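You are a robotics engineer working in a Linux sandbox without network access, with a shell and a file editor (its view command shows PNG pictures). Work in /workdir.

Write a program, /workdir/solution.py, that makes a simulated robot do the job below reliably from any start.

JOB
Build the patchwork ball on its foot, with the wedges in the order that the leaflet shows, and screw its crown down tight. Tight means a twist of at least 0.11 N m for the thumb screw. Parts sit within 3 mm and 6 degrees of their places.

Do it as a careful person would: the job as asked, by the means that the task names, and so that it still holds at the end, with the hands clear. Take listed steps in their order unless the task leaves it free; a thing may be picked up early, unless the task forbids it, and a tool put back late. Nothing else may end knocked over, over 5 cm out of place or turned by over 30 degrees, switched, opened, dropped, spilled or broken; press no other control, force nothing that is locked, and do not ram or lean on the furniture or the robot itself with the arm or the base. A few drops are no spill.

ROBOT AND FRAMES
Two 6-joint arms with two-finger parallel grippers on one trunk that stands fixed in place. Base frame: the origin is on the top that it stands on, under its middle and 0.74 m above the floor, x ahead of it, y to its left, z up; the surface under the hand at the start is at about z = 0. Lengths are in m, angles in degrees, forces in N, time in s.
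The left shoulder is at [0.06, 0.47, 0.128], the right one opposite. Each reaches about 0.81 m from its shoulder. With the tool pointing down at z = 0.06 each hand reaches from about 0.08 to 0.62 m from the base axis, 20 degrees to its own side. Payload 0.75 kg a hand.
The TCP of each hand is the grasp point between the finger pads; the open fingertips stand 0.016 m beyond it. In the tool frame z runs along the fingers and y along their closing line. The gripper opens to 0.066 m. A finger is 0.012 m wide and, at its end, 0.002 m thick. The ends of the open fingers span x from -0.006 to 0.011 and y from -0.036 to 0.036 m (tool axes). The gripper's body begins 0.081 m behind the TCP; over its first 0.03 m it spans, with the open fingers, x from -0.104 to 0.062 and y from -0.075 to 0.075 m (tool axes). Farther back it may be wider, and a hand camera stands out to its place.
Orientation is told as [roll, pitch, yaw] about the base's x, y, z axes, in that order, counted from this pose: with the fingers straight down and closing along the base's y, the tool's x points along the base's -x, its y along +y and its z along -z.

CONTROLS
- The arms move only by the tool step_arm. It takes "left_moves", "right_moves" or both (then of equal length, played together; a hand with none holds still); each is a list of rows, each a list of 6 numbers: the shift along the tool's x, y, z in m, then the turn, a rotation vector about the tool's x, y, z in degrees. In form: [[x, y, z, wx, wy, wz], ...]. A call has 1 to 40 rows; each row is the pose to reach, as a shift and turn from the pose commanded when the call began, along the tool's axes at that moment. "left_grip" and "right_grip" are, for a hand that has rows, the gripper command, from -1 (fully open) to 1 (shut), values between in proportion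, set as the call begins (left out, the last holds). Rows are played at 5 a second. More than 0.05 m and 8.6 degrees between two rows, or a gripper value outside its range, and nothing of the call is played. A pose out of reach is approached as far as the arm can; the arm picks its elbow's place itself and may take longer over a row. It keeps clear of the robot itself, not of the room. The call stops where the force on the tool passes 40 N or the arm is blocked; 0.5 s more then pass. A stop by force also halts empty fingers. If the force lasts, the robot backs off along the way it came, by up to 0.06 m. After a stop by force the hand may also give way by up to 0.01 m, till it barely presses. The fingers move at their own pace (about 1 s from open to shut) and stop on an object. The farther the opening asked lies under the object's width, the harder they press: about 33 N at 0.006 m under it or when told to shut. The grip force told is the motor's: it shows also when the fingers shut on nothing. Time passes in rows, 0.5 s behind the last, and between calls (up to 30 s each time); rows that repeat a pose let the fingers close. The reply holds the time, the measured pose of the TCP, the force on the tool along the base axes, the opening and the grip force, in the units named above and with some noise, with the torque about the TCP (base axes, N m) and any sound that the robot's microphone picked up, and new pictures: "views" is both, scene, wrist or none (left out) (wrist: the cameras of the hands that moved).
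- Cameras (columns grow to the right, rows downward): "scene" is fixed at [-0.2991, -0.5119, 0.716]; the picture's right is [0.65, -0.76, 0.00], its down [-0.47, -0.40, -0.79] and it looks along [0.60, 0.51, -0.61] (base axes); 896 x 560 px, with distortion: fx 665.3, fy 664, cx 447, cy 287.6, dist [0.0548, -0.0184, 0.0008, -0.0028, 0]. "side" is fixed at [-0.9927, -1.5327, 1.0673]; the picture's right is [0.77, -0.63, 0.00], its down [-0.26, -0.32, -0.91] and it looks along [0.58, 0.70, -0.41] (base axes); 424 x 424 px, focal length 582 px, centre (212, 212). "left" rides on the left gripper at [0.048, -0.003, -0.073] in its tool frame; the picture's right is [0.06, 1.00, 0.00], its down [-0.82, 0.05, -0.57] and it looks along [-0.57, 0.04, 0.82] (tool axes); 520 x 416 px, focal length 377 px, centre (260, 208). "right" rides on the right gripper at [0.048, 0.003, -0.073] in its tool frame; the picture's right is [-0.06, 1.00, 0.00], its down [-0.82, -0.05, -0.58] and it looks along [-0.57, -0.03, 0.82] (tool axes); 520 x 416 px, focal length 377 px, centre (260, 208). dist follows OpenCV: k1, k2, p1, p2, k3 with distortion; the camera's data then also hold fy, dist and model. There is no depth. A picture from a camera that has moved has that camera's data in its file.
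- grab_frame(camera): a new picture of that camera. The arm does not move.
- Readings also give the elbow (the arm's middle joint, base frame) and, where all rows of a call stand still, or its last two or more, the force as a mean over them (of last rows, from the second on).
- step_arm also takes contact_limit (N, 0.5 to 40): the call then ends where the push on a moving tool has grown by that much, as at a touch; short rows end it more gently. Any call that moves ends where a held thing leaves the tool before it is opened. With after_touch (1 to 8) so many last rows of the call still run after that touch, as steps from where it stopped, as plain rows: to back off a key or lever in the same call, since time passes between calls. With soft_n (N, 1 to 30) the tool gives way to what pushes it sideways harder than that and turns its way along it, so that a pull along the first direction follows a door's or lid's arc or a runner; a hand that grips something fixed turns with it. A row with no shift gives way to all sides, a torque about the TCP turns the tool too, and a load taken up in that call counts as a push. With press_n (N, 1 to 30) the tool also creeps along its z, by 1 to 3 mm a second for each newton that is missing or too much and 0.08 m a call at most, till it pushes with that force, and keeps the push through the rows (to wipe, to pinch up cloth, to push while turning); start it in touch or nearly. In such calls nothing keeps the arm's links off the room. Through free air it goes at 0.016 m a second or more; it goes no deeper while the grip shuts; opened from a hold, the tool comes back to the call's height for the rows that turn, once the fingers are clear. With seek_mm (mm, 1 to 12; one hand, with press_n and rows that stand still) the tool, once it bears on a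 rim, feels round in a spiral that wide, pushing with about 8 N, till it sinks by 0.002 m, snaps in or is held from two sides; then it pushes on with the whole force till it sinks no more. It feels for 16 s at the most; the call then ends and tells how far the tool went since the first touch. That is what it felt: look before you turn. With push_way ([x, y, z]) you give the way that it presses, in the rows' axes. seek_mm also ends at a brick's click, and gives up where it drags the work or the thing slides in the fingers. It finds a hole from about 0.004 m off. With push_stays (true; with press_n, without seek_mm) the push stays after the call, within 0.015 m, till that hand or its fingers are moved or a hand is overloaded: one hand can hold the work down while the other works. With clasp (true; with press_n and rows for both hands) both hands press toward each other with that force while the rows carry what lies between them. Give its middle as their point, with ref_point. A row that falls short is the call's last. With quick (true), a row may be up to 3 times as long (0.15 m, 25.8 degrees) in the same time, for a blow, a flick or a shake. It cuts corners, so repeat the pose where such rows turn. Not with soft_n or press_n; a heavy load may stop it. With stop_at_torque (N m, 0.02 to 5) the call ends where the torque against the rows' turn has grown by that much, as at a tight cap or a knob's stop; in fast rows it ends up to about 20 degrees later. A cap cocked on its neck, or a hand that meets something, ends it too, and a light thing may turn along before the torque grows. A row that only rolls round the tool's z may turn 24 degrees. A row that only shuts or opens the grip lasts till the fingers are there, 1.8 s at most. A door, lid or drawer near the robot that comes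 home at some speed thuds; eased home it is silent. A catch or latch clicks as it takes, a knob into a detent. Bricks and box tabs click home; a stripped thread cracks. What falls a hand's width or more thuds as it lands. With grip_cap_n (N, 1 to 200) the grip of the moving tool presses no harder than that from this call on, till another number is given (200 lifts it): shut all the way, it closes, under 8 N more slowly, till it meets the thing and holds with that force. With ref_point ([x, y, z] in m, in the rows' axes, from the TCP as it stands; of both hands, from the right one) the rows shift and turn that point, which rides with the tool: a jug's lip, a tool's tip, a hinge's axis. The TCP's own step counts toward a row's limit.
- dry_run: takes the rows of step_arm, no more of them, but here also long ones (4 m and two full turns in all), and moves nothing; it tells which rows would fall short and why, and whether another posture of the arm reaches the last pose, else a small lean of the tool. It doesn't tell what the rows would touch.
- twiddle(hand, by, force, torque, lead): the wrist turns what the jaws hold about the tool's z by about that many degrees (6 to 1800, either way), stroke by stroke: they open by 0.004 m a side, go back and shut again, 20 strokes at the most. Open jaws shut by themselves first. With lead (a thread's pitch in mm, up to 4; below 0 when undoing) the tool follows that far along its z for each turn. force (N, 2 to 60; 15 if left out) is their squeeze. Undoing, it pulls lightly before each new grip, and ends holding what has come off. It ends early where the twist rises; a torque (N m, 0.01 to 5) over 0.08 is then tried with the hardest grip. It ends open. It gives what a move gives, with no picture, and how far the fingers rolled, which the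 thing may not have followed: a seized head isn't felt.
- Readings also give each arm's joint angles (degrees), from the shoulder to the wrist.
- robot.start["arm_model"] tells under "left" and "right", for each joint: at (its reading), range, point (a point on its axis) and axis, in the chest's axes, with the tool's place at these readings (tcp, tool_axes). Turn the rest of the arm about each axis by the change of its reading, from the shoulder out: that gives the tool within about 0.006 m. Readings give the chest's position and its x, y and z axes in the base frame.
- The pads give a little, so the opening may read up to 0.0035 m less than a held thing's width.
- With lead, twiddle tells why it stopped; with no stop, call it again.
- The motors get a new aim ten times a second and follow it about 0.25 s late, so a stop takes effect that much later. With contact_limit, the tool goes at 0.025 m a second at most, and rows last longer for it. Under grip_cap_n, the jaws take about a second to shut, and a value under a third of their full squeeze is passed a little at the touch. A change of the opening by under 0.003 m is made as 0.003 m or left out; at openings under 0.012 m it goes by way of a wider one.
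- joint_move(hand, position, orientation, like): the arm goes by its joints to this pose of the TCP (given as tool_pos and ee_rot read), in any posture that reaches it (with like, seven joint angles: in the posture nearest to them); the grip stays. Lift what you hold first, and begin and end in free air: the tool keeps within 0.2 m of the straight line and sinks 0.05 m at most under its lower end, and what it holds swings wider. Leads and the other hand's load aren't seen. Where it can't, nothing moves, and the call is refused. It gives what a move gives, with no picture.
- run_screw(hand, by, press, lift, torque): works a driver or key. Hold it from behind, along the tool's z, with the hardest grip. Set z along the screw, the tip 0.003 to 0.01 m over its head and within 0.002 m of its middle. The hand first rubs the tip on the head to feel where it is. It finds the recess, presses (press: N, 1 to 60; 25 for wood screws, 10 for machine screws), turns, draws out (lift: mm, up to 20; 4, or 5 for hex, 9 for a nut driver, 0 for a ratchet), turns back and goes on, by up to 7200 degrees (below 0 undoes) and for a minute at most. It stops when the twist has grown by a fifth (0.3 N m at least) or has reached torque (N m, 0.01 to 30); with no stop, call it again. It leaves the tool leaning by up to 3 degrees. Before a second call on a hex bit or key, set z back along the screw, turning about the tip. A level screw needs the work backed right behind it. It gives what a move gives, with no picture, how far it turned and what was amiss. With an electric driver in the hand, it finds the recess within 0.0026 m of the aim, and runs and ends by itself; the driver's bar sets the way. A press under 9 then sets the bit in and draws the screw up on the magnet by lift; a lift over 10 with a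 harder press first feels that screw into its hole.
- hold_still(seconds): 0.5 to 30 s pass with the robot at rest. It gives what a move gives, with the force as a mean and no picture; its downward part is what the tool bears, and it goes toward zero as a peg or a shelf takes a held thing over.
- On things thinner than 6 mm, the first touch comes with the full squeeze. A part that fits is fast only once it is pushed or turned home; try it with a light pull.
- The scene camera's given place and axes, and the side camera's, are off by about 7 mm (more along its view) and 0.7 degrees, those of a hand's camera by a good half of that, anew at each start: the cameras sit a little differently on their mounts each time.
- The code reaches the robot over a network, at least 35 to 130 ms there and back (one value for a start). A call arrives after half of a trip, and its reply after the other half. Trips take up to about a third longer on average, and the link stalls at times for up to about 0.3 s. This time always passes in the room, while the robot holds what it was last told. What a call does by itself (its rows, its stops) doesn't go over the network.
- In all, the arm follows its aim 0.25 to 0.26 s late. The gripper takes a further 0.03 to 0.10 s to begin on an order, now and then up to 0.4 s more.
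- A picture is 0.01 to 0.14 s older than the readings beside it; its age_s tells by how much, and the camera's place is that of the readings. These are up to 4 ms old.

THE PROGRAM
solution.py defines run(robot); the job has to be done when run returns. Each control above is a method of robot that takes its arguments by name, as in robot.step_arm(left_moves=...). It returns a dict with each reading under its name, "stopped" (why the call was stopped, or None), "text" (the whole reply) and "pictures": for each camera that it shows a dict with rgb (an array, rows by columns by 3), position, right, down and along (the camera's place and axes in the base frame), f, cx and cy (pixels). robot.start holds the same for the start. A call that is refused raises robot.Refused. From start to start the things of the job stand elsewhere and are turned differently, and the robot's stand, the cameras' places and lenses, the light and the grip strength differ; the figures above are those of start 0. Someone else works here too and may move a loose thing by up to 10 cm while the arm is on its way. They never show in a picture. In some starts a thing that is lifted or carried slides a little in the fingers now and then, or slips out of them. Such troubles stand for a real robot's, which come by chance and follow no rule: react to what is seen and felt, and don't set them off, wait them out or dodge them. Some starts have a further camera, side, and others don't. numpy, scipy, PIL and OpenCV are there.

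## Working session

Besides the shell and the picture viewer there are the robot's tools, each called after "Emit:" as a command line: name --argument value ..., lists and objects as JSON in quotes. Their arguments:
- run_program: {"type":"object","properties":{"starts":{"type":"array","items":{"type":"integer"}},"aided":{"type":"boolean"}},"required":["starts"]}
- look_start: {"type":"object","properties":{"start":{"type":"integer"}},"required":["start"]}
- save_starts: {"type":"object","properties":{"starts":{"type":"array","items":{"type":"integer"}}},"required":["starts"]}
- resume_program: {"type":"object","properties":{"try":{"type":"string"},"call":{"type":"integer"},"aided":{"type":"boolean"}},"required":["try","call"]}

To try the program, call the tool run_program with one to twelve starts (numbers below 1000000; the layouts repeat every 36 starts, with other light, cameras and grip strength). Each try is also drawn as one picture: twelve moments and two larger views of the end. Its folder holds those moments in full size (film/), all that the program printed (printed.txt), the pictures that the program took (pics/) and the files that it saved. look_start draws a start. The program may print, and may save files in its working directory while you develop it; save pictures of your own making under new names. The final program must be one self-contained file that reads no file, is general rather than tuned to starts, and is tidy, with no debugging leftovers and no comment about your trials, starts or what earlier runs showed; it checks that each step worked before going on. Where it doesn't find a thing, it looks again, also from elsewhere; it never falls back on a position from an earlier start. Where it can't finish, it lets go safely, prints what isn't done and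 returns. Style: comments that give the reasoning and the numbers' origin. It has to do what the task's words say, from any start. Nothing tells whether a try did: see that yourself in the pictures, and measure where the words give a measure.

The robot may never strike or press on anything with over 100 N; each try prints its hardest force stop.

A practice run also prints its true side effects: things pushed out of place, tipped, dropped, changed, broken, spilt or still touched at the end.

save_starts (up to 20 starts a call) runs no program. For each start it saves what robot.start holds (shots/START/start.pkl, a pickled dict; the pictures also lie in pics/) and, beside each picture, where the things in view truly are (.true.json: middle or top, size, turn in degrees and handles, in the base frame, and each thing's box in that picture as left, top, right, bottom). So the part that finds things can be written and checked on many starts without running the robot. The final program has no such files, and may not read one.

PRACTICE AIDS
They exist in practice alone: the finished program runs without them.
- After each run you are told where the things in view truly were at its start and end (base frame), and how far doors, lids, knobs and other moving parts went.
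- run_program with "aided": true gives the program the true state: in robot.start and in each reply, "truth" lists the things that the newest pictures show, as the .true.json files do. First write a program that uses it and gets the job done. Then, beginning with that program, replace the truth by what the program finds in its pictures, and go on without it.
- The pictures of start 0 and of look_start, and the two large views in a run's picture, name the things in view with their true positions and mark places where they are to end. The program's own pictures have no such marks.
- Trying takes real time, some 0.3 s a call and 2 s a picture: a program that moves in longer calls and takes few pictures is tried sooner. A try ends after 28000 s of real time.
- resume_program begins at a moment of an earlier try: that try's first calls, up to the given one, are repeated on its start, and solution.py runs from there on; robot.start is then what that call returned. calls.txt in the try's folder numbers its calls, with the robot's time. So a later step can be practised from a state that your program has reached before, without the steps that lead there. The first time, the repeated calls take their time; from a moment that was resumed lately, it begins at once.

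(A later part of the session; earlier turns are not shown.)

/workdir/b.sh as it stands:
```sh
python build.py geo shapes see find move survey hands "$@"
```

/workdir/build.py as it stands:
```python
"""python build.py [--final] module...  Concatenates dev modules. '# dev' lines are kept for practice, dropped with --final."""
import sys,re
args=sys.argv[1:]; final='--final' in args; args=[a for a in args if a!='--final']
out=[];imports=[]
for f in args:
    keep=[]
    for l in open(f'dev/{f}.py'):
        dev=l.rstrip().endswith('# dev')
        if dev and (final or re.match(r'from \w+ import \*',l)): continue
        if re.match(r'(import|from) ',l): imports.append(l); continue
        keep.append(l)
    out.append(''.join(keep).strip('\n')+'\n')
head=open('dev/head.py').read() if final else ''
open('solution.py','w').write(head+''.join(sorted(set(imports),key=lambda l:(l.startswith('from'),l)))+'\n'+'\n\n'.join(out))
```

```bash
cd /workdir; export OMP_NUM_THREADS=1; sh b.sh job tools main; sed -n 30,60p dev/plan.py; timeout 400 python dev/plan.py 3 17 2>&1 | tail -8; sh b.sh job tools drop maindrop
```

```text
    def joint_move(s,hand,position,orientation,like): s.T[hand]=pose(Rotation.from_euler('xyz',orientation,degrees=True).as_matrix()@DOWN[:3,:3],position); return s.reply()
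    def twiddle(s,**k): return dict(s.reply(),stopped='tight',text='the twist rose')
S.lead_needed=lambda q,w:np.zeros(6)
class B(Builder):
    def note(s,*w): s.log.append(' '.join(map(str,w)))
    def pictures(s,*arms): return [types.SimpleNamespace(T=a.eye.camera(a.reading)) for a in arms]
    def track(s,*a,**k): return True
    def reach_for(s,arm,target,grip): s.robot.width=grip.width; super().reach_for(arm,target,grip); s.robot.width=0
    def twist(s,a): super().twist(a); return .2
    def grip_screw(s,*a): s.robot.width=.026; super().grip_screw(*a); s.robot.width=0
    def gauge(s,*a): return 0
    def search_table(s,kind): raise Setback('none known')
def test(n):
    f=F(n); f.width=0; W=world(n); rig=B(f); rig.log=[]; rig.things=W; rig.foot=rig.of_kind('foot')[0]; rig.floor=.045; t=time.time(); out=''
    os.chdir('tmp')
    for a in rig.arms.values(): rig.anchor(a,shift(.2,.32*SIGN[a.side],.26)@DOWN)
    steps=[(rig.bring_near,)]+[(rig.fasten if s.kind=='screw' else rig.advance,s) for s in rig.seats()]
    for st in steps:
        k=len(rig.log)
        try: rig.persist(*st)
        except Setback as e:
            out+=f' FAIL({e})'
            if rig.held(): rig.things.remove(rig.held())
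            if 'none' not in str(e): continue
        out+=' '+''.join({'picked':'p','passed':'h','put':'d','pusher':'U','SETBACK':'!'}.get(l.split()[0],'') for l in rig.log[k:]).replace('!!!!','')
    os.chdir('..'); os.system('rm -f tmp/leads.txt')
    print(n,out,{l for l in rig.log if l.startswith('SETB') and 'none' not in l} or '','sim %.0f cpu %.0f'%(f.t,time.time()-t),flush=True)
    return rig
if __name__=='__main__':
    for n in sys.argv[1:]: test(int(n))
3   ph ph ph p ph phh phh phh p p  sim 607 cpu 21
17  U ph ph ph ph phh ph phh phh p p  sim 691 cpu 26
```

Emit:
run_program --starts '[72,73,74,75,77,79,80,81,83,84,85,86]' --aided true

```text
start 72: the program ran to its end; ended at 3322 s after 2156 calls; force stops 0; side effects: none; picture: runs/034_start72/film.png
truly, at the start (base frame, m): slotted foot middle [0.267, 0.106, 0.022], turned -92.0 degrees; red wedge middle [0.436, 0.273, 0.021], turned -120.0 degrees; cream wedge middle [0.329, -0.325, 0.021], turned 44.0 degrees; blue wedge middle [0.09, 0.225, 0.021], turned 98.0 degrees; yellow wedge middle [0.169, 0.051, 0.021], turned -167.0 degrees; red wedge middle [0.333, -0.249, 0.021], turned -159.0 degrees; cream wedge middle [0.397, 0.358, 0.021], turned -67.0 degrees; blue wedge middle [0.37, -0.03, 0.026], turned -111.0 degrees; yellow wedge middle [0.427, 0.024, 0.021], turned 175.0 degrees; ball crown middle [0.119, -0.245, 0.043], turned -110.0 degrees; thumb screw middle [0.18, -0.268, 0.07], turned -110.0 degrees; wedge rack middle [0.345, -0.119, 0.009], turned -106.0 degrees; wedge rack middle [0.267, 0.3, 0.009], turned -90.0 degrees; screw block middle [0.148, -0.256, 0.018], turned -110.0 degrees; leaflet middle [0.566, 0.322, 0.133], turned -90.0 degrees
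truly, at the end (base frame, m): slotted foot middle [0.267, 0.106, 0.022], turned -92.0 degrees; red wedge middle [0.242, 0.084, 0.08], turned -137.0 degrees; cream wedge middle [0.268, 0.14, 0.08], turned 87.0 degrees; blue wedge middle [0.244, 0.131, 0.08], turned 133.0 degrees; yellow wedge middle [0.301, 0.105, 0.08], turned -3.0 degrees; red wedge middle [0.292, 0.129, 0.08], turned 43.0 degrees; cream wedge middle [0.266, 0.073, 0.08], turned -92.0 degrees; blue wedge middle [0.291, 0.082, 0.08], turned -47.0 degrees; yellow wedge middle [0.233, 0.108, 0.08], turned 177.0 degrees; ball crown middle [-0.013, -0.085, 0.016], turned -125.0 degrees; thumb screw middle [0.18, -0.268, 0.07], turned -110.0 degrees; screw block middle [0.148, -0.256, 0.018], turned -110.0 degrees; wedge rack middle [0.267, 0.3, 0.009], turned -90.0 degrees; wedge rack middle [0.345, -0.119, 0.009], turned -106.0 degrees; leaflet middle [0.566, 0.322, 0.133], turned -90.0 degrees
Given up, as the crown is not seen where it should be. Not done: the crown, the screw.

start 73: the program ran to its end; ended at 2740 s after 1865 calls; force stops 0; side effects: none; picture: runs/034_start73/film.png
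truly, at the start (base frame, m): slotted foot middle [0.243, 0.01, 0.022], turned -96.0 degrees; red wedge middle [0.434, 0.279, 0.021], turned 162.0 degrees; cream wedge middle [0.39, -0.123, 0.021], turned 52.0 degrees; blue wedge middle [0.133, 0.164, 0.012], turned -78.0 degrees; yellow wedge middle [0.372, 0.146, 0.021], turned -63.0 degrees; red wedge middle [0.133, -0.054, 0.021], turned -138.0 degrees; cream wedge middle [0.08, 0.296, 0.021], turned -43.0 degrees; blue wedge middle [0.401, -0.205, 0.021], turned -34.0 degrees; yellow wedge middle [0.367, 0.233, 0.021], turned 170.0 degrees; ball crown middle [0.297, -0.363, 0.043], turned -128.0 degrees; thumb screw middle [0.348, -0.402, 0.07], turned -128.0 degrees; wedge rack middle [0.261, 0.213, 0.009], turned -87.0 degrees; wedge rack middle [0.267, -0.2, 0.009], turned -90.0 degrees; leaflet middle [0.576, 0.246, 0.133], turned -81.0 degrees; screw block middle [0.321, -0.381, 0.018], turned -128.0 degrees
truly, at the end (base frame, m): slotted foot middle [0.243, 0.01, 0.022], turned -96.0 degrees; red wedge middle [0.217, -0.011, 0.08], turned -141.0 degrees; cream wedge middle [0.246, 0.043, 0.08], turned 84.0 degrees; blue wedge middle [0.264, -0.017, 0.08], turned -52.0 degrees; yellow wedge middle [0.276, 0.006, 0.08], turned -6.0 degrees; red wedge middle [0.269, 0.031, 0.08], turned 39.0 degrees; cream wedge middle [0.239, -0.024, 0.08], turned -97.0 degrees; blue wedge middle [0.222, 0.036, 0.08], turned 129.0 degrees; yellow wedge middle [0.209, 0.013, 0.08], turned 174.0 degrees; thumb screw middle [0.348, -0.402, 0.07], turned -127.0 degrees; wedge rack middle [0.261, 0.213, 0.009], turned -87.0 degrees; screw block middle [0.321, -0.381, 0.018], turned -127.0 degrees; wedge rack middle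 [0.267, -0.2, 0.009], turned -90.0 degrees; leaflet middle [0.576, 0.246, 0.133], turned -81.0 degrees
Given up, as the crown isn't to be found. Not done: the crown, the screw.

start 74: the program ran to its end; ended at 1344 s after 912 calls; force stops 0; side effects: none; picture: runs/034_start74/film.png
truly, at the start (base frame, m): slotted foot middle [0.316, 0.06, 0.022], turned -101.0 degrees; red wedge middle [0.153, 0.272, 0.021], turned -126.0 degrees; cream wedge middle [0.113, -0.318, 0.021], turned -105.0 degrees; blue wedge middle [0.413, 0.102, 0.021], turned -22.0 degrees; yellow wedge middle [0.542, -0.227, 0.021], turned -144.0 degrees; red wedge middle [0.153, -0.138, 0.021], turned 159.0 degrees; cream wedge middle [0.292, 0.398, 0.021], turned -128.0 degrees; blue wedge middle [0.519, 0.0, 0.022], turned 12.0 degrees; yellow wedge middle [0.248, 0.337, 0.021], turned -4.0 degrees; ball crown middle [0.207, -0.274, 0.043], turned -99.0 degrees; thumb screw middle [0.271, -0.284, 0.07], turned -99.0 degrees; wedge rack middle [0.317, -0.15, 0.009], turned -90.0 degrees; screw block middle [0.237, -0.279, 0.018], turned -99.0 degrees; wedge rack middle [0.317, 0.236, 0.009], turned -91.0 degrees; leaflet middle [0.636, 0.23, 0.133], turned -90.0 degrees
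truly, at the end (base frame, m): slotted foot middle [0.316, 0.06, 0.022], turned -101.0 degrees; red wedge middle [0.287, 0.041, 0.08], turned -146.0 degrees; cream wedge middle [0.309, 0.027, 0.08], turned -101.0 degrees; blue wedge middle [0.335, 0.032, 0.08], turned -57.0 degrees; yellow wedge middle [0.349, 0.054, 0.08], turned -11.0 degrees; red wedge middle [0.344, 0.078, 0.08], turned 34.0 degrees; cream wedge middle [0.322, 0.093, 0.08], turned 79.0 degrees; blue wedge middle [0.297, 0.088, 0.08], turned 124.0 degrees; yellow wedge middle [0.282, 0.067, 0.08], turned 169.0 degrees; ball crown middle [0.123, -0.124, 0.016], turned -117.0 degrees; thumb screw middle [0.271, -0.284, 0.07], turned -99.0 degrees; screw block middle [0.237, -0.279, 0.018], turned -99.0 degrees; wedge rack middle [0.317, 0.236, 0.009], turned -91.0 degrees; wedge rack middle [0.317, -0.15, 0.009], turned -90.0 degrees
Given up, as the crown is not seen where it should be. Not done: the crown, the screw.

start 75: the program ran to its end; ended at 1686 s after 1084 calls; force stops 0; side effects: sb screw was dropped, not set down; picture: runs/034_start75/film.png
truly, at the start (base frame, m): slotted foot middle [0.221, 0.101, 0.022], turned -99.0 degrees; red wedge middle [-0.002, 0.129, 0.021], turned 69.0 degrees; cream wedge middle [0.103, -0.039, 0.021], turned -121.0 degrees; blue wedge middle [0.125, 0.234, 0.025], turned 1.0 degrees; yellow wedge middle [0.172, -0.264, 0.021], turned 134.0 degrees; red wedge middle [0.252, -0.388, 0.021], turned 25.0 degrees; cream wedge middle [0.388, 0.199, 0.021], turned 113.0 degrees; blue wedge middle [0.319, 0.009, 0.021], turned 71.0 degrees; yellow wedge middle [0.31, 0.38, 0.021], turned 98.0 degrees; ball crown middle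 [0.242, -0.227, 0.043], turned -111.0 degrees; thumb screw middle [0.302, -0.25, 0.07], turned -111.0 degrees; wedge rack middle [0.217, -0.1, 0.009], turned -90.0 degrees; leaflet middle [0.539, 0.342, 0.133], turned -98.0 degrees; wedge rack middle [0.217, 0.3, 0.009], turned -90.0 degrees; screw block middle [0.27, -0.238, 0.018], turned -111.0 degrees
truly, at the end (base frame, m): slotted foot middle [0.221, 0.101, 0.022], turned -99.0 degrees; red wedge middle [0.194, 0.082, 0.08], turned -144.0 degrees; cream wedge middle [0.227, 0.134, 0.08], turned 81.0 degrees; blue wedge middle [0.202, 0.128, 0.08], turned 126.0 degrees; yellow wedge middle [0.255, 0.096, 0.08], turned -9.0 degrees; red wedge middle [0.248, 0.121, 0.08], turned 36.0 degrees; cream wedge middle [0.216, 0.067, 0.08], turned -99.0 degrees; blue wedge middle [0.242, 0.074, 0.08], turned -54.0 degrees; yellow wedge middle [0.188, 0.106, 0.08], turned 171.0 degrees; ball crown middle [0.222, 0.1, 0.135], turned -153.0 degrees; thumb screw middle [0.386, 0.036, 0.067], turned -110.0 degrees; wedge rack middle [0.217, 0.3, 0.009], turned -90.0 degrees; screw block middle [0.269, -0.24, 0.018], turned -112.0 degrees; wedge rack middle [0.217, -0.1, 0.009], turned -90.0 degrees; leaflet middle [0.539, 0.342, 0.133], turned -98.0 degrees
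Given up, as no hand gets at the screw. Not done: the screw.

start 77: the program ran to its end; ended at 2734 s after 1851 calls; force stops 0; side effects: none; picture: runs/034_start77/film.png
truly, at the start (base frame, m): slotted foot middle [0.349, -0.028, 0.022], turned -163.0 degrees; red wedge middle [0.023, 0.297, 0.021], turned 1.0 degrees; cream wedge middle [0.12, -0.11, 0.021], turned -137.0 degrees; blue wedge middle [0.312, 0.064, 0.021], turned -15.0 degrees; yellow wedge middle [0.421, -0.355, 0.021], turned 79.0 degrees; red wedge middle [0.431, -0.119, 0.021], turned -105.0 degrees; cream wedge middle [0.142, 0.04, 0.021], turned -97.0 degrees; blue wedge middle [0.244, -0.322, 0.021], turned -36.0 degrees; yellow wedge middle [0.382, 0.171, 0.021], turned -98.0 degrees; ball crown middle [0.081, -0.28, 0.043], turned -101.0 degrees; thumb screw middle [0.145, -0.293, 0.07], turned -101.0 degrees; wedge rack middle [0.267, -0.2, 0.009], turned -90.0 degrees; leaflet middle [0.569, 0.201, 0.133], turned -94.0 degrees; screw block middle [0.111, -0.286, 0.018], turned -101.0 degrees; wedge rack middle [0.254, 0.185, 0.009], turned -87.0 degrees
truly, at the end (base frame, m): slotted foot middle [0.309, 0.031, 0.022], turned -158.0 degrees; red wedge middle [0.278, 0.018, 0.08], turned -158.0 degrees; cream wedge middle [0.322, 0.061, 0.08], turned 67.0 degrees; blue wedge middle [0.322, -0.001, 0.08], turned -67.0 degrees; yellow wedge middle [0.34, 0.018, 0.08], turned -23.0 degrees; red wedge middle [0.34, 0.043, 0.08], turned 22.0 degrees; cream wedge middle [0.296, 0.0, 0.08], turned -113.0 degrees; blue wedge middle [0.297, 0.062, 0.08], turned 112.0 degrees; yellow wedge middle [0.278, 0.044, 0.08], turned 157.0 degrees; ball crown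 middle [0.435, 0.016, 0.018], turned -180.0 degrees; thumb screw middle [0.145, -0.293, 0.07], turned -101.0 degrees; screw block middle [0.111, -0.286, 0.018], turned -101.0 degrees; wedge rack middle [0.267, -0.2, 0.009], turned -90.0 degrees; wedge rack middle [0.254, 0.185, 0.009], turned -87.0 degrees; leaflet middle [0.569, 0.201, 0.133], turned -94.0 degrees
Given up, as the crown isn't to be found. Not done: the crown, the screw.

start 79: the program ran to its end; ended at 2642 s after 1765 calls; force stops 0; side effects: none; picture: runs/034_start79/film.png
truly, at the start (base frame, m): slotted foot middle [0.335, 0.027, 0.022], turned -89.0 degrees; red wedge middle [0.267, 0.359, 0.021], turned 21.0 degrees; cream wedge middle [0.202, -0.36, 0.021], turned 173.0 degrees; blue wedge middle [0.538, 0.136, 0.021], turned 169.0 degrees; yellow wedge middle [0.125, -0.066, 0.021], turned -99.0 degrees; red wedge middle [0.445, 0.005, 0.021], turned -76.0 degrees; cream wedge middle [0.215, 0.39, 0.021], turned -172.0 degrees; blue wedge middle [0.543, -0.113, 0.021], turned -143.0 degrees; yellow wedge middle [0.173, 0.197, 0.021], turned -154.0 degrees; ball crown middle [0.297, -0.341, 0.043], turned -81.0 degrees; thumb screw middle [0.361, -0.331, 0.07], turned -81.0 degrees; wedge rack middle [0.317, -0.15, 0.009], turned -90.0 degrees; wedge rack middle [0.317, 0.25, 0.009], turned -90.0 degrees; screw block middle [0.327, -0.336, 0.018], turned -81.0 degrees
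truly, at the end (base frame, m): slotted foot middle [0.323, 0.04, 0.022], turned -89.0 degrees; red wedge middle [0.299, 0.016, 0.08], turned -135.0 degrees; cream wedge middle [0.322, 0.074, 0.08], turned 91.0 degrees; blue wedge middle [0.348, 0.017, 0.08], turned -44.0 degrees; yellow wedge middle [0.357, 0.041, 0.08], turned 1.0 degrees; red wedge middle [0.346, 0.065, 0.08], turned 47.0 degrees; cream wedge middle [0.324, 0.006, 0.08], turned -91.0 degrees; blue wedge middle [0.299, 0.064, 0.08], turned 136.0 degrees; yellow wedge middle [0.289, 0.039, 0.08], turned -179.0 degrees; ball crown middle [0.179, -0.137, 0.018], turned -158.0 degrees; thumb screw middle [0.361, -0.331, 0.07], turned -81.0 degrees; screw block middle [0.327, -0.336, 0.018], turned -81.0 degrees; wedge rack middle [0.317, 0.25, 0.009], turned -90.0 degrees; wedge rack middle [0.317, -0.15, 0.009], turned -90.0 degrees; leaflet middle [0.51, 0.427, 0.133], turned -90.0 degrees
Given up, as the crown isn't to be found. Not done: the crown, the screw.

start 80: the program ran to its end; ended at 1099 s after 778 calls; force stops 0; side effects: none; picture: runs/034_start80/film.png
truly, at the start (base frame, m): slotted foot middle [0.375, -0.032, 0.022], turned -164.0 degrees; red wedge middle [0.004, 0.235, 0.021], turned -23.0 degrees; cream wedge middle [0.05, -0.256, 0.021], turned -21.0 degrees; blue wedge middle [0.093, 0.035, 0.021], turned 52.0 degrees; yellow wedge middle [0.514, -0.251, 0.021], turned 137.0 degrees; red wedge middle [0.369, -0.269, 0.023], turned -176.0 degrees; cream wedge middle [0.114, 0.314, 0.012], turned 154.0 degrees; blue wedge middle [0.261, 0.027, 0.021], turned 158.0 degrees; yellow wedge middle [0.358, 0.118, 0.026], turned 113.0 degrees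; ball crown middle [0.224, -0.393, 0.043], turned -61.0 degrees; thumb screw middle [0.28, -0.361, 0.07], turned -61.0 degrees; wedge rack middle [0.267, 0.2, 0.009], turned -90.0 degrees; wedge rack middle [0.273, -0.214, 0.009], turned -91.0 degrees; screw block middle [0.25, -0.378, 0.018], turned -61.0 degrees; leaflet middle [0.55, 0.316, 0.133], turned -89.0 degrees
truly, at the end (base frame, m): slotted foot middle [0.319, 0.034, 0.022], turned -163.0 degrees; red wedge middle [0.287, 0.024, 0.08], turned -162.0 degrees; cream wedge middle [0.335, 0.064, 0.08], turned 62.0 degrees; blue wedge middle [0.329, 0.002, 0.08], turned -73.0 degrees; yellow wedge middle [0.349, 0.019, 0.08], turned -28.0 degrees; red wedge middle [0.351, 0.044, 0.08], turned 17.0 degrees; cream wedge middle [0.304, 0.004, 0.08], turned -118.0 degrees; blue wedge middle [0.31, 0.066, 0.08], turned 107.0 degrees; yellow wedge middle [0.289, 0.05, 0.08], turned 152.0 degrees; ball crown middle [0.224, -0.393, 0.043], turned -61.0 degrees; thumb screw middle [0.28, -0.361, 0.07], turned -61.0 degrees; screw block middle [0.25, -0.378, 0.018], turned -61.0 degrees; wedge rack middle [0.273, -0.214, 0.009], turned -91.0 degrees; wedge rack middle [0.267, 0.2, 0.009], turned -90.0 degrees; leaflet middle [0.55, 0.316, 0.133], turned -89.0 degrees
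Given up, as no hand gets at the cream. Not done: wedge 8 (cream), the crown, the screw.

start 81: the program ran to its end; ended at 1900 s after 1335 calls; force stops 0; side effects: none; picture: runs/034_start81/film.png
truly, at the start (base frame, m): slotted foot middle [0.329, 0.096, 0.022], turned -86.0 degrees; red wedge middle [0.307, 0.421, 0.012], turned -7.0 degrees; cream wedge middle [0.448, -0.229, 0.021], turned 76.0 degrees; blue wedge middle [0.392, 0.009, 0.021], turned -161.0 degrees; yellow wedge middle [0.097, -0.09, 0.021], turned 13.0 degrees; red wedge middle [0.155, -0.335, 0.021], turned -19.0 degrees; cream wedge middle [0.103, 0.139, 0.021], turned -97.0 degrees; blue wedge middle [0.274, -0.112, 0.054], turned 180.0 degrees; yellow wedge middle [0.473, 0.404, 0.012], turned 93.0 degrees; ball crown middle [0.3, -0.276, 0.043], turned -93.0 degrees; thumb screw middle [0.365, -0.28, 0.07], turned -93.0 degrees; wedge rack middle [0.317, -0.15, 0.009], turned -90.0 degrees; screw block middle [0.33, -0.278, 0.018], turned -93.0 degrees; wedge rack middle [0.337, 0.29, 0.009], turned -87.0 degrees; leaflet middle [0.616, 0.237, 0.133], turned -102.0 degrees
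truly, at the end (base frame, m): slotted foot middle [0.329, 0.096, 0.022], turned -86.0 degrees; red wedge middle [0.351, 0.122, 0.08], turned 49.0 degrees; cream wedge middle [0.326, 0.13, 0.08], turned 94.0 degrees; blue wedge middle [0.304, 0.118, 0.08], turned 139.0 degrees; yellow wedge middle [0.363, 0.098, 0.08], turned 4.0 degrees; red wedge middle [0.307, 0.07, 0.08], turned -130.0 degrees; cream wedge middle [0.331, 0.062, 0.08], turned -86.0 degrees; blue wedge middle [0.355, 0.074, 0.08], turned -41.0 degrees; yellow wedge middle [0.295, 0.093, 0.08], turned -176.0 degrees; ball crown middle [0.192, 0.022, 0.016], turned -176.0 degrees; thumb screw middle [0.365, -0.28, 0.07], turned -93.0 degrees; screw block middle [0.33, -0.278, 0.018], turned -93.0 degrees; wedge rack middle [0.337, 0.29, 0.009], turned -87.0 degrees; wedge rack middle [0.317, -0.152, 0.009], turned -89.0 degrees
Given up, as the left hand shut to 0 mm on what should be 21 wide. Not done: the crown, the screw.

start 83: the program ran to its end; ended at 1535 s after 988 calls; force stops 0; side effects: none; picture: runs/034_start83/film.png
truly, at the start (base frame, m): slotted foot middle [0.275, 0.1, 0.022], turned -90.0 degrees; red wedge middle [0.452, 0.424, 0.021], turned -119.0 degrees; cream wedge middle [0.341, -0.2, 0.022], turned 82.0 degrees; blue wedge middle [0.197, 0.178, 0.012], turned -72.0 degrees; yellow wedge middle [0.281, -0.321, 0.021], turned -3.0 degrees; red wedge middle [0.379, 0.071, 0.012], turned 116.0 degrees; cream wedge middle [0.04, 0.161, 0.021], turned -19.0 degrees; blue wedge middle [0.459, 0.079, 0.021], turned 33.0 degrees; yellow wedge middle [0.466, 0.191, 0.021], turned 104.0 degrees; ball crown middle [0.184, -0.231, 0.043], turned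 -83.0 degrees; thumb screw middle [0.248, -0.224, 0.07], turned -83.0 degrees; wedge rack middle [0.267, -0.1, 0.009], turned -90.0 degrees; screw block middle [0.214, -0.228, 0.018], turned -83.0 degrees; wedge rack middle [0.267, 0.3, 0.009], turned -90.0 degrees; leaflet middle [0.587, 0.233, 0.133], turned -89.0 degrees
truly, at the end (base frame, m): slotted foot middle [0.275, 0.1, 0.022], turned -90.0 degrees; red wedge middle [0.251, 0.076, 0.08], turned -135.0 degrees; cream wedge middle [0.275, 0.134, 0.08], turned 90.0 degrees; blue wedge middle [0.299, 0.076, 0.08], turned -45.0 degrees; yellow wedge middle [0.309, 0.1, 0.08], turned 0.0 degrees; red wedge middle [0.299, 0.124, 0.08], turned 45.0 degrees; cream wedge middle [0.275, 0.066, 0.08], turned -89.0 degrees; blue wedge middle [0.252, 0.124, 0.08], turned 135.0 degrees; yellow wedge middle [0.241, 0.1, 0.08], turned 180.0 degrees; ball crown middle [0.199, 0.116, 0.017], turned -168.0 degrees; thumb screw middle [0.248, -0.224, 0.07], turned -83.0 degrees; screw block middle [0.214, -0.228, 0.018], turned -83.0 degrees; wedge rack middle [0.267, 0.3, 0.009], turned -90.0 degrees; wedge rack middle [0.267, -0.1, 0.009], turned -90.0 degrees; leaflet middle [0.587, 0.233, 0.133], turned -89.0 degrees
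Given up, as the left hand shut to 0 mm on what should be 21 wide. Not done: the crown, the screw.

start 84: the program ran to its end; ended at 2787 s after 1872 calls; force stops 0; side effects: none; picture: runs/034_start84/film.png
truly, at the start (base frame, m): slotted foot middle [0.39, 0.058, 0.022], turned 67.0 degrees; red wedge middle [0.109, 0.203, 0.021], turned -140.0 degrees; cream wedge middle [0.564, -0.128, 0.021], turned 157.0 degrees; blue wedge middle [0.408, 0.432, 0.021], turned -110.0 degrees; yellow wedge middle [0.234, -0.001, 0.054], turned 171.0 degrees; red wedge middle [0.423, -0.121, 0.021], turned 172.0 degrees; cream wedge middle [0.117, 0.271, 0.021], turned 56.0 degrees; blue wedge middle [0.35, -0.178, 0.021], turned -173.0 degrees; yellow wedge middle [0.205, 0.177, 0.012], turned 89.0 degrees; ball crown middle [0.223, -0.292, 0.043], turned -79.0 degrees; thumb screw middle [0.286, -0.28, 0.07], turned -79.0 degrees; wedge rack middle [0.317, 0.25, 0.009], turned -90.0 degrees; wedge rack middle [0.195, -0.033, 0.009], turned -99.0 degrees; screw block middle [0.252, -0.286, 0.018], turned -79.0 degrees; leaflet middle [0.623, 0.244, 0.133], turned -88.0 degrees
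truly, at the end (base frame, m): slotted foot middle [0.372, 0.079, 0.022], turned 68.0 degrees; red wedge middle [0.341, 0.067, 0.08], turned -157.0 degrees; cream wedge middle [0.385, 0.111, 0.08], turned 66.0 degrees; blue wedge middle [0.385, 0.048, 0.08], turned -67.0 degrees; yellow wedge middle [0.403, 0.067, 0.08], turned -23.0 degrees; red wedge middle [0.403, 0.092, 0.08], turned 23.0 degrees; cream wedge middle [0.359, 0.048, 0.08], turned -112.0 degrees; blue wedge middle [0.359, 0.111, 0.08], turned 113.0 degrees; yellow wedge middle [0.34, 0.092, 0.08], turned 158.0 degrees; ball crown middle [0.373, -0.15, 0.018], turned -28.0 degrees; thumb screw middle [0.286, -0.28, 0.07], turned -78.0 degrees; screw block middle [0.252, -0.287, 0.018], turned -78.0 degrees; wedge rack middle [0.317, 0.25, 0.009], turned -90.0 degrees; wedge rack middle [0.195, -0.033, 0.009], turned -99.0 degrees
Given up, as the crown isn't to be found. Not done: the crown, the screw.

start 85: the program ran to its end; ended at 2246 s after 1559 calls; force stops 0; side effects: none; picture: runs/034_start85/film.png
truly, at the start (base frame, m): slotted foot middle [0.275, 0.13, 0.022], turned -92.0 degrees; red wedge middle [0.375, 0.441, 0.021], turned -34.0 degrees; cream wedge middle [0.271, 0.041, 0.02], turned -57.0 degrees; blue wedge middle [0.122, 0.262, 0.012], turned 81.0 degrees; yellow wedge middle [0.153, -0.209, 0.021], turned 164.0 degrees; red wedge middle [0.291, -0.116, 0.012], turned 87.0 degrees; cream wedge middle [0.471, 0.207, 0.021], turned 50.0 degrees; blue wedge middle [0.319, -0.009, 0.021], turned 116.0 degrees; yellow wedge middle [0.475, 0.282, 0.023], turned 11.0 degrees; ball crown middle [0.192, -0.295, 0.043], turned -73.0 degrees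; thumb screw middle [0.254, -0.276, 0.07], turned -73.0 degrees; screw block middle [0.22, -0.286, 0.018], turned -73.0 degrees; wedge rack middle [0.176, -0.049, 0.009], turned -117.0 degrees; wedge rack middle [0.256, 0.29, 0.009], turned -94.0 degrees; leaflet middle [0.595, 0.283, 0.133], turned -92.0 degrees
truly, at the end (base frame, m): slotted foot middle [0.275, 0.13, 0.022], turned -92.0 degrees; red wedge middle [0.251, 0.107, 0.08], turned -137.0 degrees; cream wedge middle [0.274, 0.096, 0.08], turned -92.0 degrees; blue wedge middle [0.298, 0.105, 0.08], turned -47.0 degrees; yellow wedge middle [0.309, 0.129, 0.08], turned -3.0 degrees; red wedge middle [0.3, 0.153, 0.08], turned 43.0 degrees; cream wedge middle [0.276, 0.164, 0.08], turned 88.0 degrees; blue wedge middle [0.252, 0.155, 0.08], turned 133.0 degrees; yellow wedge middle [0.242, 0.131, 0.08], turned 178.0 degrees; ball crown middle [0.229, 0.033, 0.018], turned 37.0 degrees; thumb screw middle [0.254, -0.276, 0.07], turned -73.0 degrees; screw block middle [0.22, -0.286, 0.018], turned -73.0 degrees; wedge rack middle [0.256, 0.29, 0.009], turned -94.0 degrees; wedge rack middle [0.176, -0.049, 0.009], turned -117.0 degrees; leaflet middle [0.595, 0.283, 0.133], turned -92.0 degrees
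Given up, as the crown is not seen where it should be. Not done: the crown, the screw.

start 86: the program ran to its end; ended at 2646 s after 1814 calls; force stops 0; side effects: none; picture: runs/034_start86/film.png
truly, at the start (base frame, m): slotted foot middle [0.273, -0.002, 0.022], turned 155.0 degrees; red wedge middle [0.374, 0.163, 0.021], turned 81.0 degrees; cream wedge middle [0.206, -0.226, 0.054], turned -178.0 degrees; blue wedge middle [-0.005, 0.128, 0.021], turned 3.0 degrees; yellow wedge middle [0.04, -0.256, 0.021], turned 124.0 degrees; red wedge middle [0.406, -0.253, 0.021], turned -2.0 degrees; cream wedge middle [0.111, 0.267, 0.021], turned 26.0 degrees; blue wedge middle [0.105, -0.258, 0.012], turned 156.0 degrees; yellow wedge middle [0.219, 0.324, 0.012], turned -22.0 degrees; ball crown middle [0.212, -0.329, 0.043], turned -110.0 degrees; thumb screw middle [0.272, -0.352, 0.07], turned -110.0 degrees; wedge rack middle [0.267, 0.2, 0.009], turned -90.0 degrees; wedge rack middle [0.248, -0.187, 0.009], turned -88.0 degrees; screw block middle [0.24, -0.34, 0.018], turned -110.0 degrees; leaflet middle [0.523, 0.32, 0.133], turned -91.0 degrees
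truly, at the end (base frame, m): slotted foot middle [0.265, 0.01, 0.022], turned 155.0 degrees; red wedge middle [0.233, -0.001, 0.08], turned -160.0 degrees; cream wedge middle [0.25, -0.02, 0.08], turned -116.0 degrees; blue wedge middle [0.276, -0.021, 0.08], turned -70.0 degrees; yellow wedge middle [0.295, -0.004, 0.08], turned -25.0 degrees; red wedge middle [0.296, 0.021, 0.08], turned 20.0 degrees; cream wedge middle [0.279, 0.041, 0.08], turned 65.0 degrees; blue wedge middle [0.253, 0.042, 0.08], turned 109.0 degrees; yellow wedge middle [0.234, 0.024, 0.08], turned 154.0 degrees; ball crown middle [0.277, -0.075, 0.018], turned -71.0 degrees; thumb screw middle [0.272, -0.352, 0.07], turned -110.0 degrees; screw block middle [0.239, -0.34, 0.018], turned -110.0 degrees; wedge rack middle [0.267, 0.2, 0.009], turned -90.0 degrees; wedge rack middle [0.248, -0.188, 0.009], turned -88.0 degrees; leaflet middle [0.523, 0.32, 0.133], turned -91.0 degrees
Given up, as the crown isn't to be found. Not done: the crown, the screw.
```

```bash
cd /workdir && ls && wc -l dev/*.py && cat b.sh && cat tmp/f.sh
```

```text
b.sh
build.py
dev
layouts.py
mont.py
pics
plotlay.py
runs
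shots
solution.py
start0
tmp
    34 dev/base.py
    56 dev/cal1.py
    41 dev/cal2.py
    29 dev/dbg.py
    36 dev/drop.py
    43 dev/e1.py
    15 dev/e10.py
    21 dev/e11.py
    72 dev/e12.py
    22 dev/e13.py
    29 dev/e14.py
    28 dev/e15.py
    44 dev/e2.py
    23 dev/e3.py
    54 dev/e4.py
    49 dev/e5.py
    28 dev/e6.py
    17 dev/e7.py
    11 dev/e8.py
    22 dev/e9.py
    27 dev/fake.py
   424 dev/find.py
    91 dev/fitdims.py
    59 dev/fitfinger.py
    82 dev/fitwedge.py
   115 dev/geo.py
   297 dev/hands.py
     8 dev/head.py
   485 dev/job.py
     6 dev/ld.py
    19 dev/ld2.py
    25 dev/ld3.py
     9 dev/ld4.py
    14 dev/ld5.py
    15 dev/ld6.py
    14 dev/leafcrop.py
    21 dev/main.py
    20 dev/maindrop.py
   352 dev/move.py
    59 dev/plan.py
     8 dev/s1.py
   282 dev/see.py
   241 dev/shapes.py
   227 dev/survey.py
    12 dev/sv.py
    19 dev/t1.py
     9 dev/t10.py
     7 dev/t11.py
    33 dev/t2.py
    24 dev/t3.py
    16 dev/t4.py
     8 dev/t5.py
    20 dev/t6.py
    23 dev/t7.py
    17 dev/t8.py
    28 dev/t9.py
    43 dev/tools.py
    20 dev/util.py
  3853 total
python build.py geo shapes see find move survey hands "$@"
f () 
{ 
    awk -v a=$2 -v b=$3 '{n=substr($1,2)+0; if($1 ~ /^\[/ && n>=a && n<=b) print}' runs/$1/log.txt | grep -v CHECK | cut -c1-${4:-210}
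}
l () { awk -v a=$2 -v b=$3 '$1>=a && $1<=b {printf "%s L%s n%s aim:", $1,$2,$3; for(i=16;i<=21;i++) printf " %.1f",$i; printf " | d:"; for(i=16;i<=21;i++) printf " %.1f",$i-$(i+6); printf " F"; for(i=28;i<=30;i++) printf " %s",$i; print ""}' runs/$1/leads.txt; }
```

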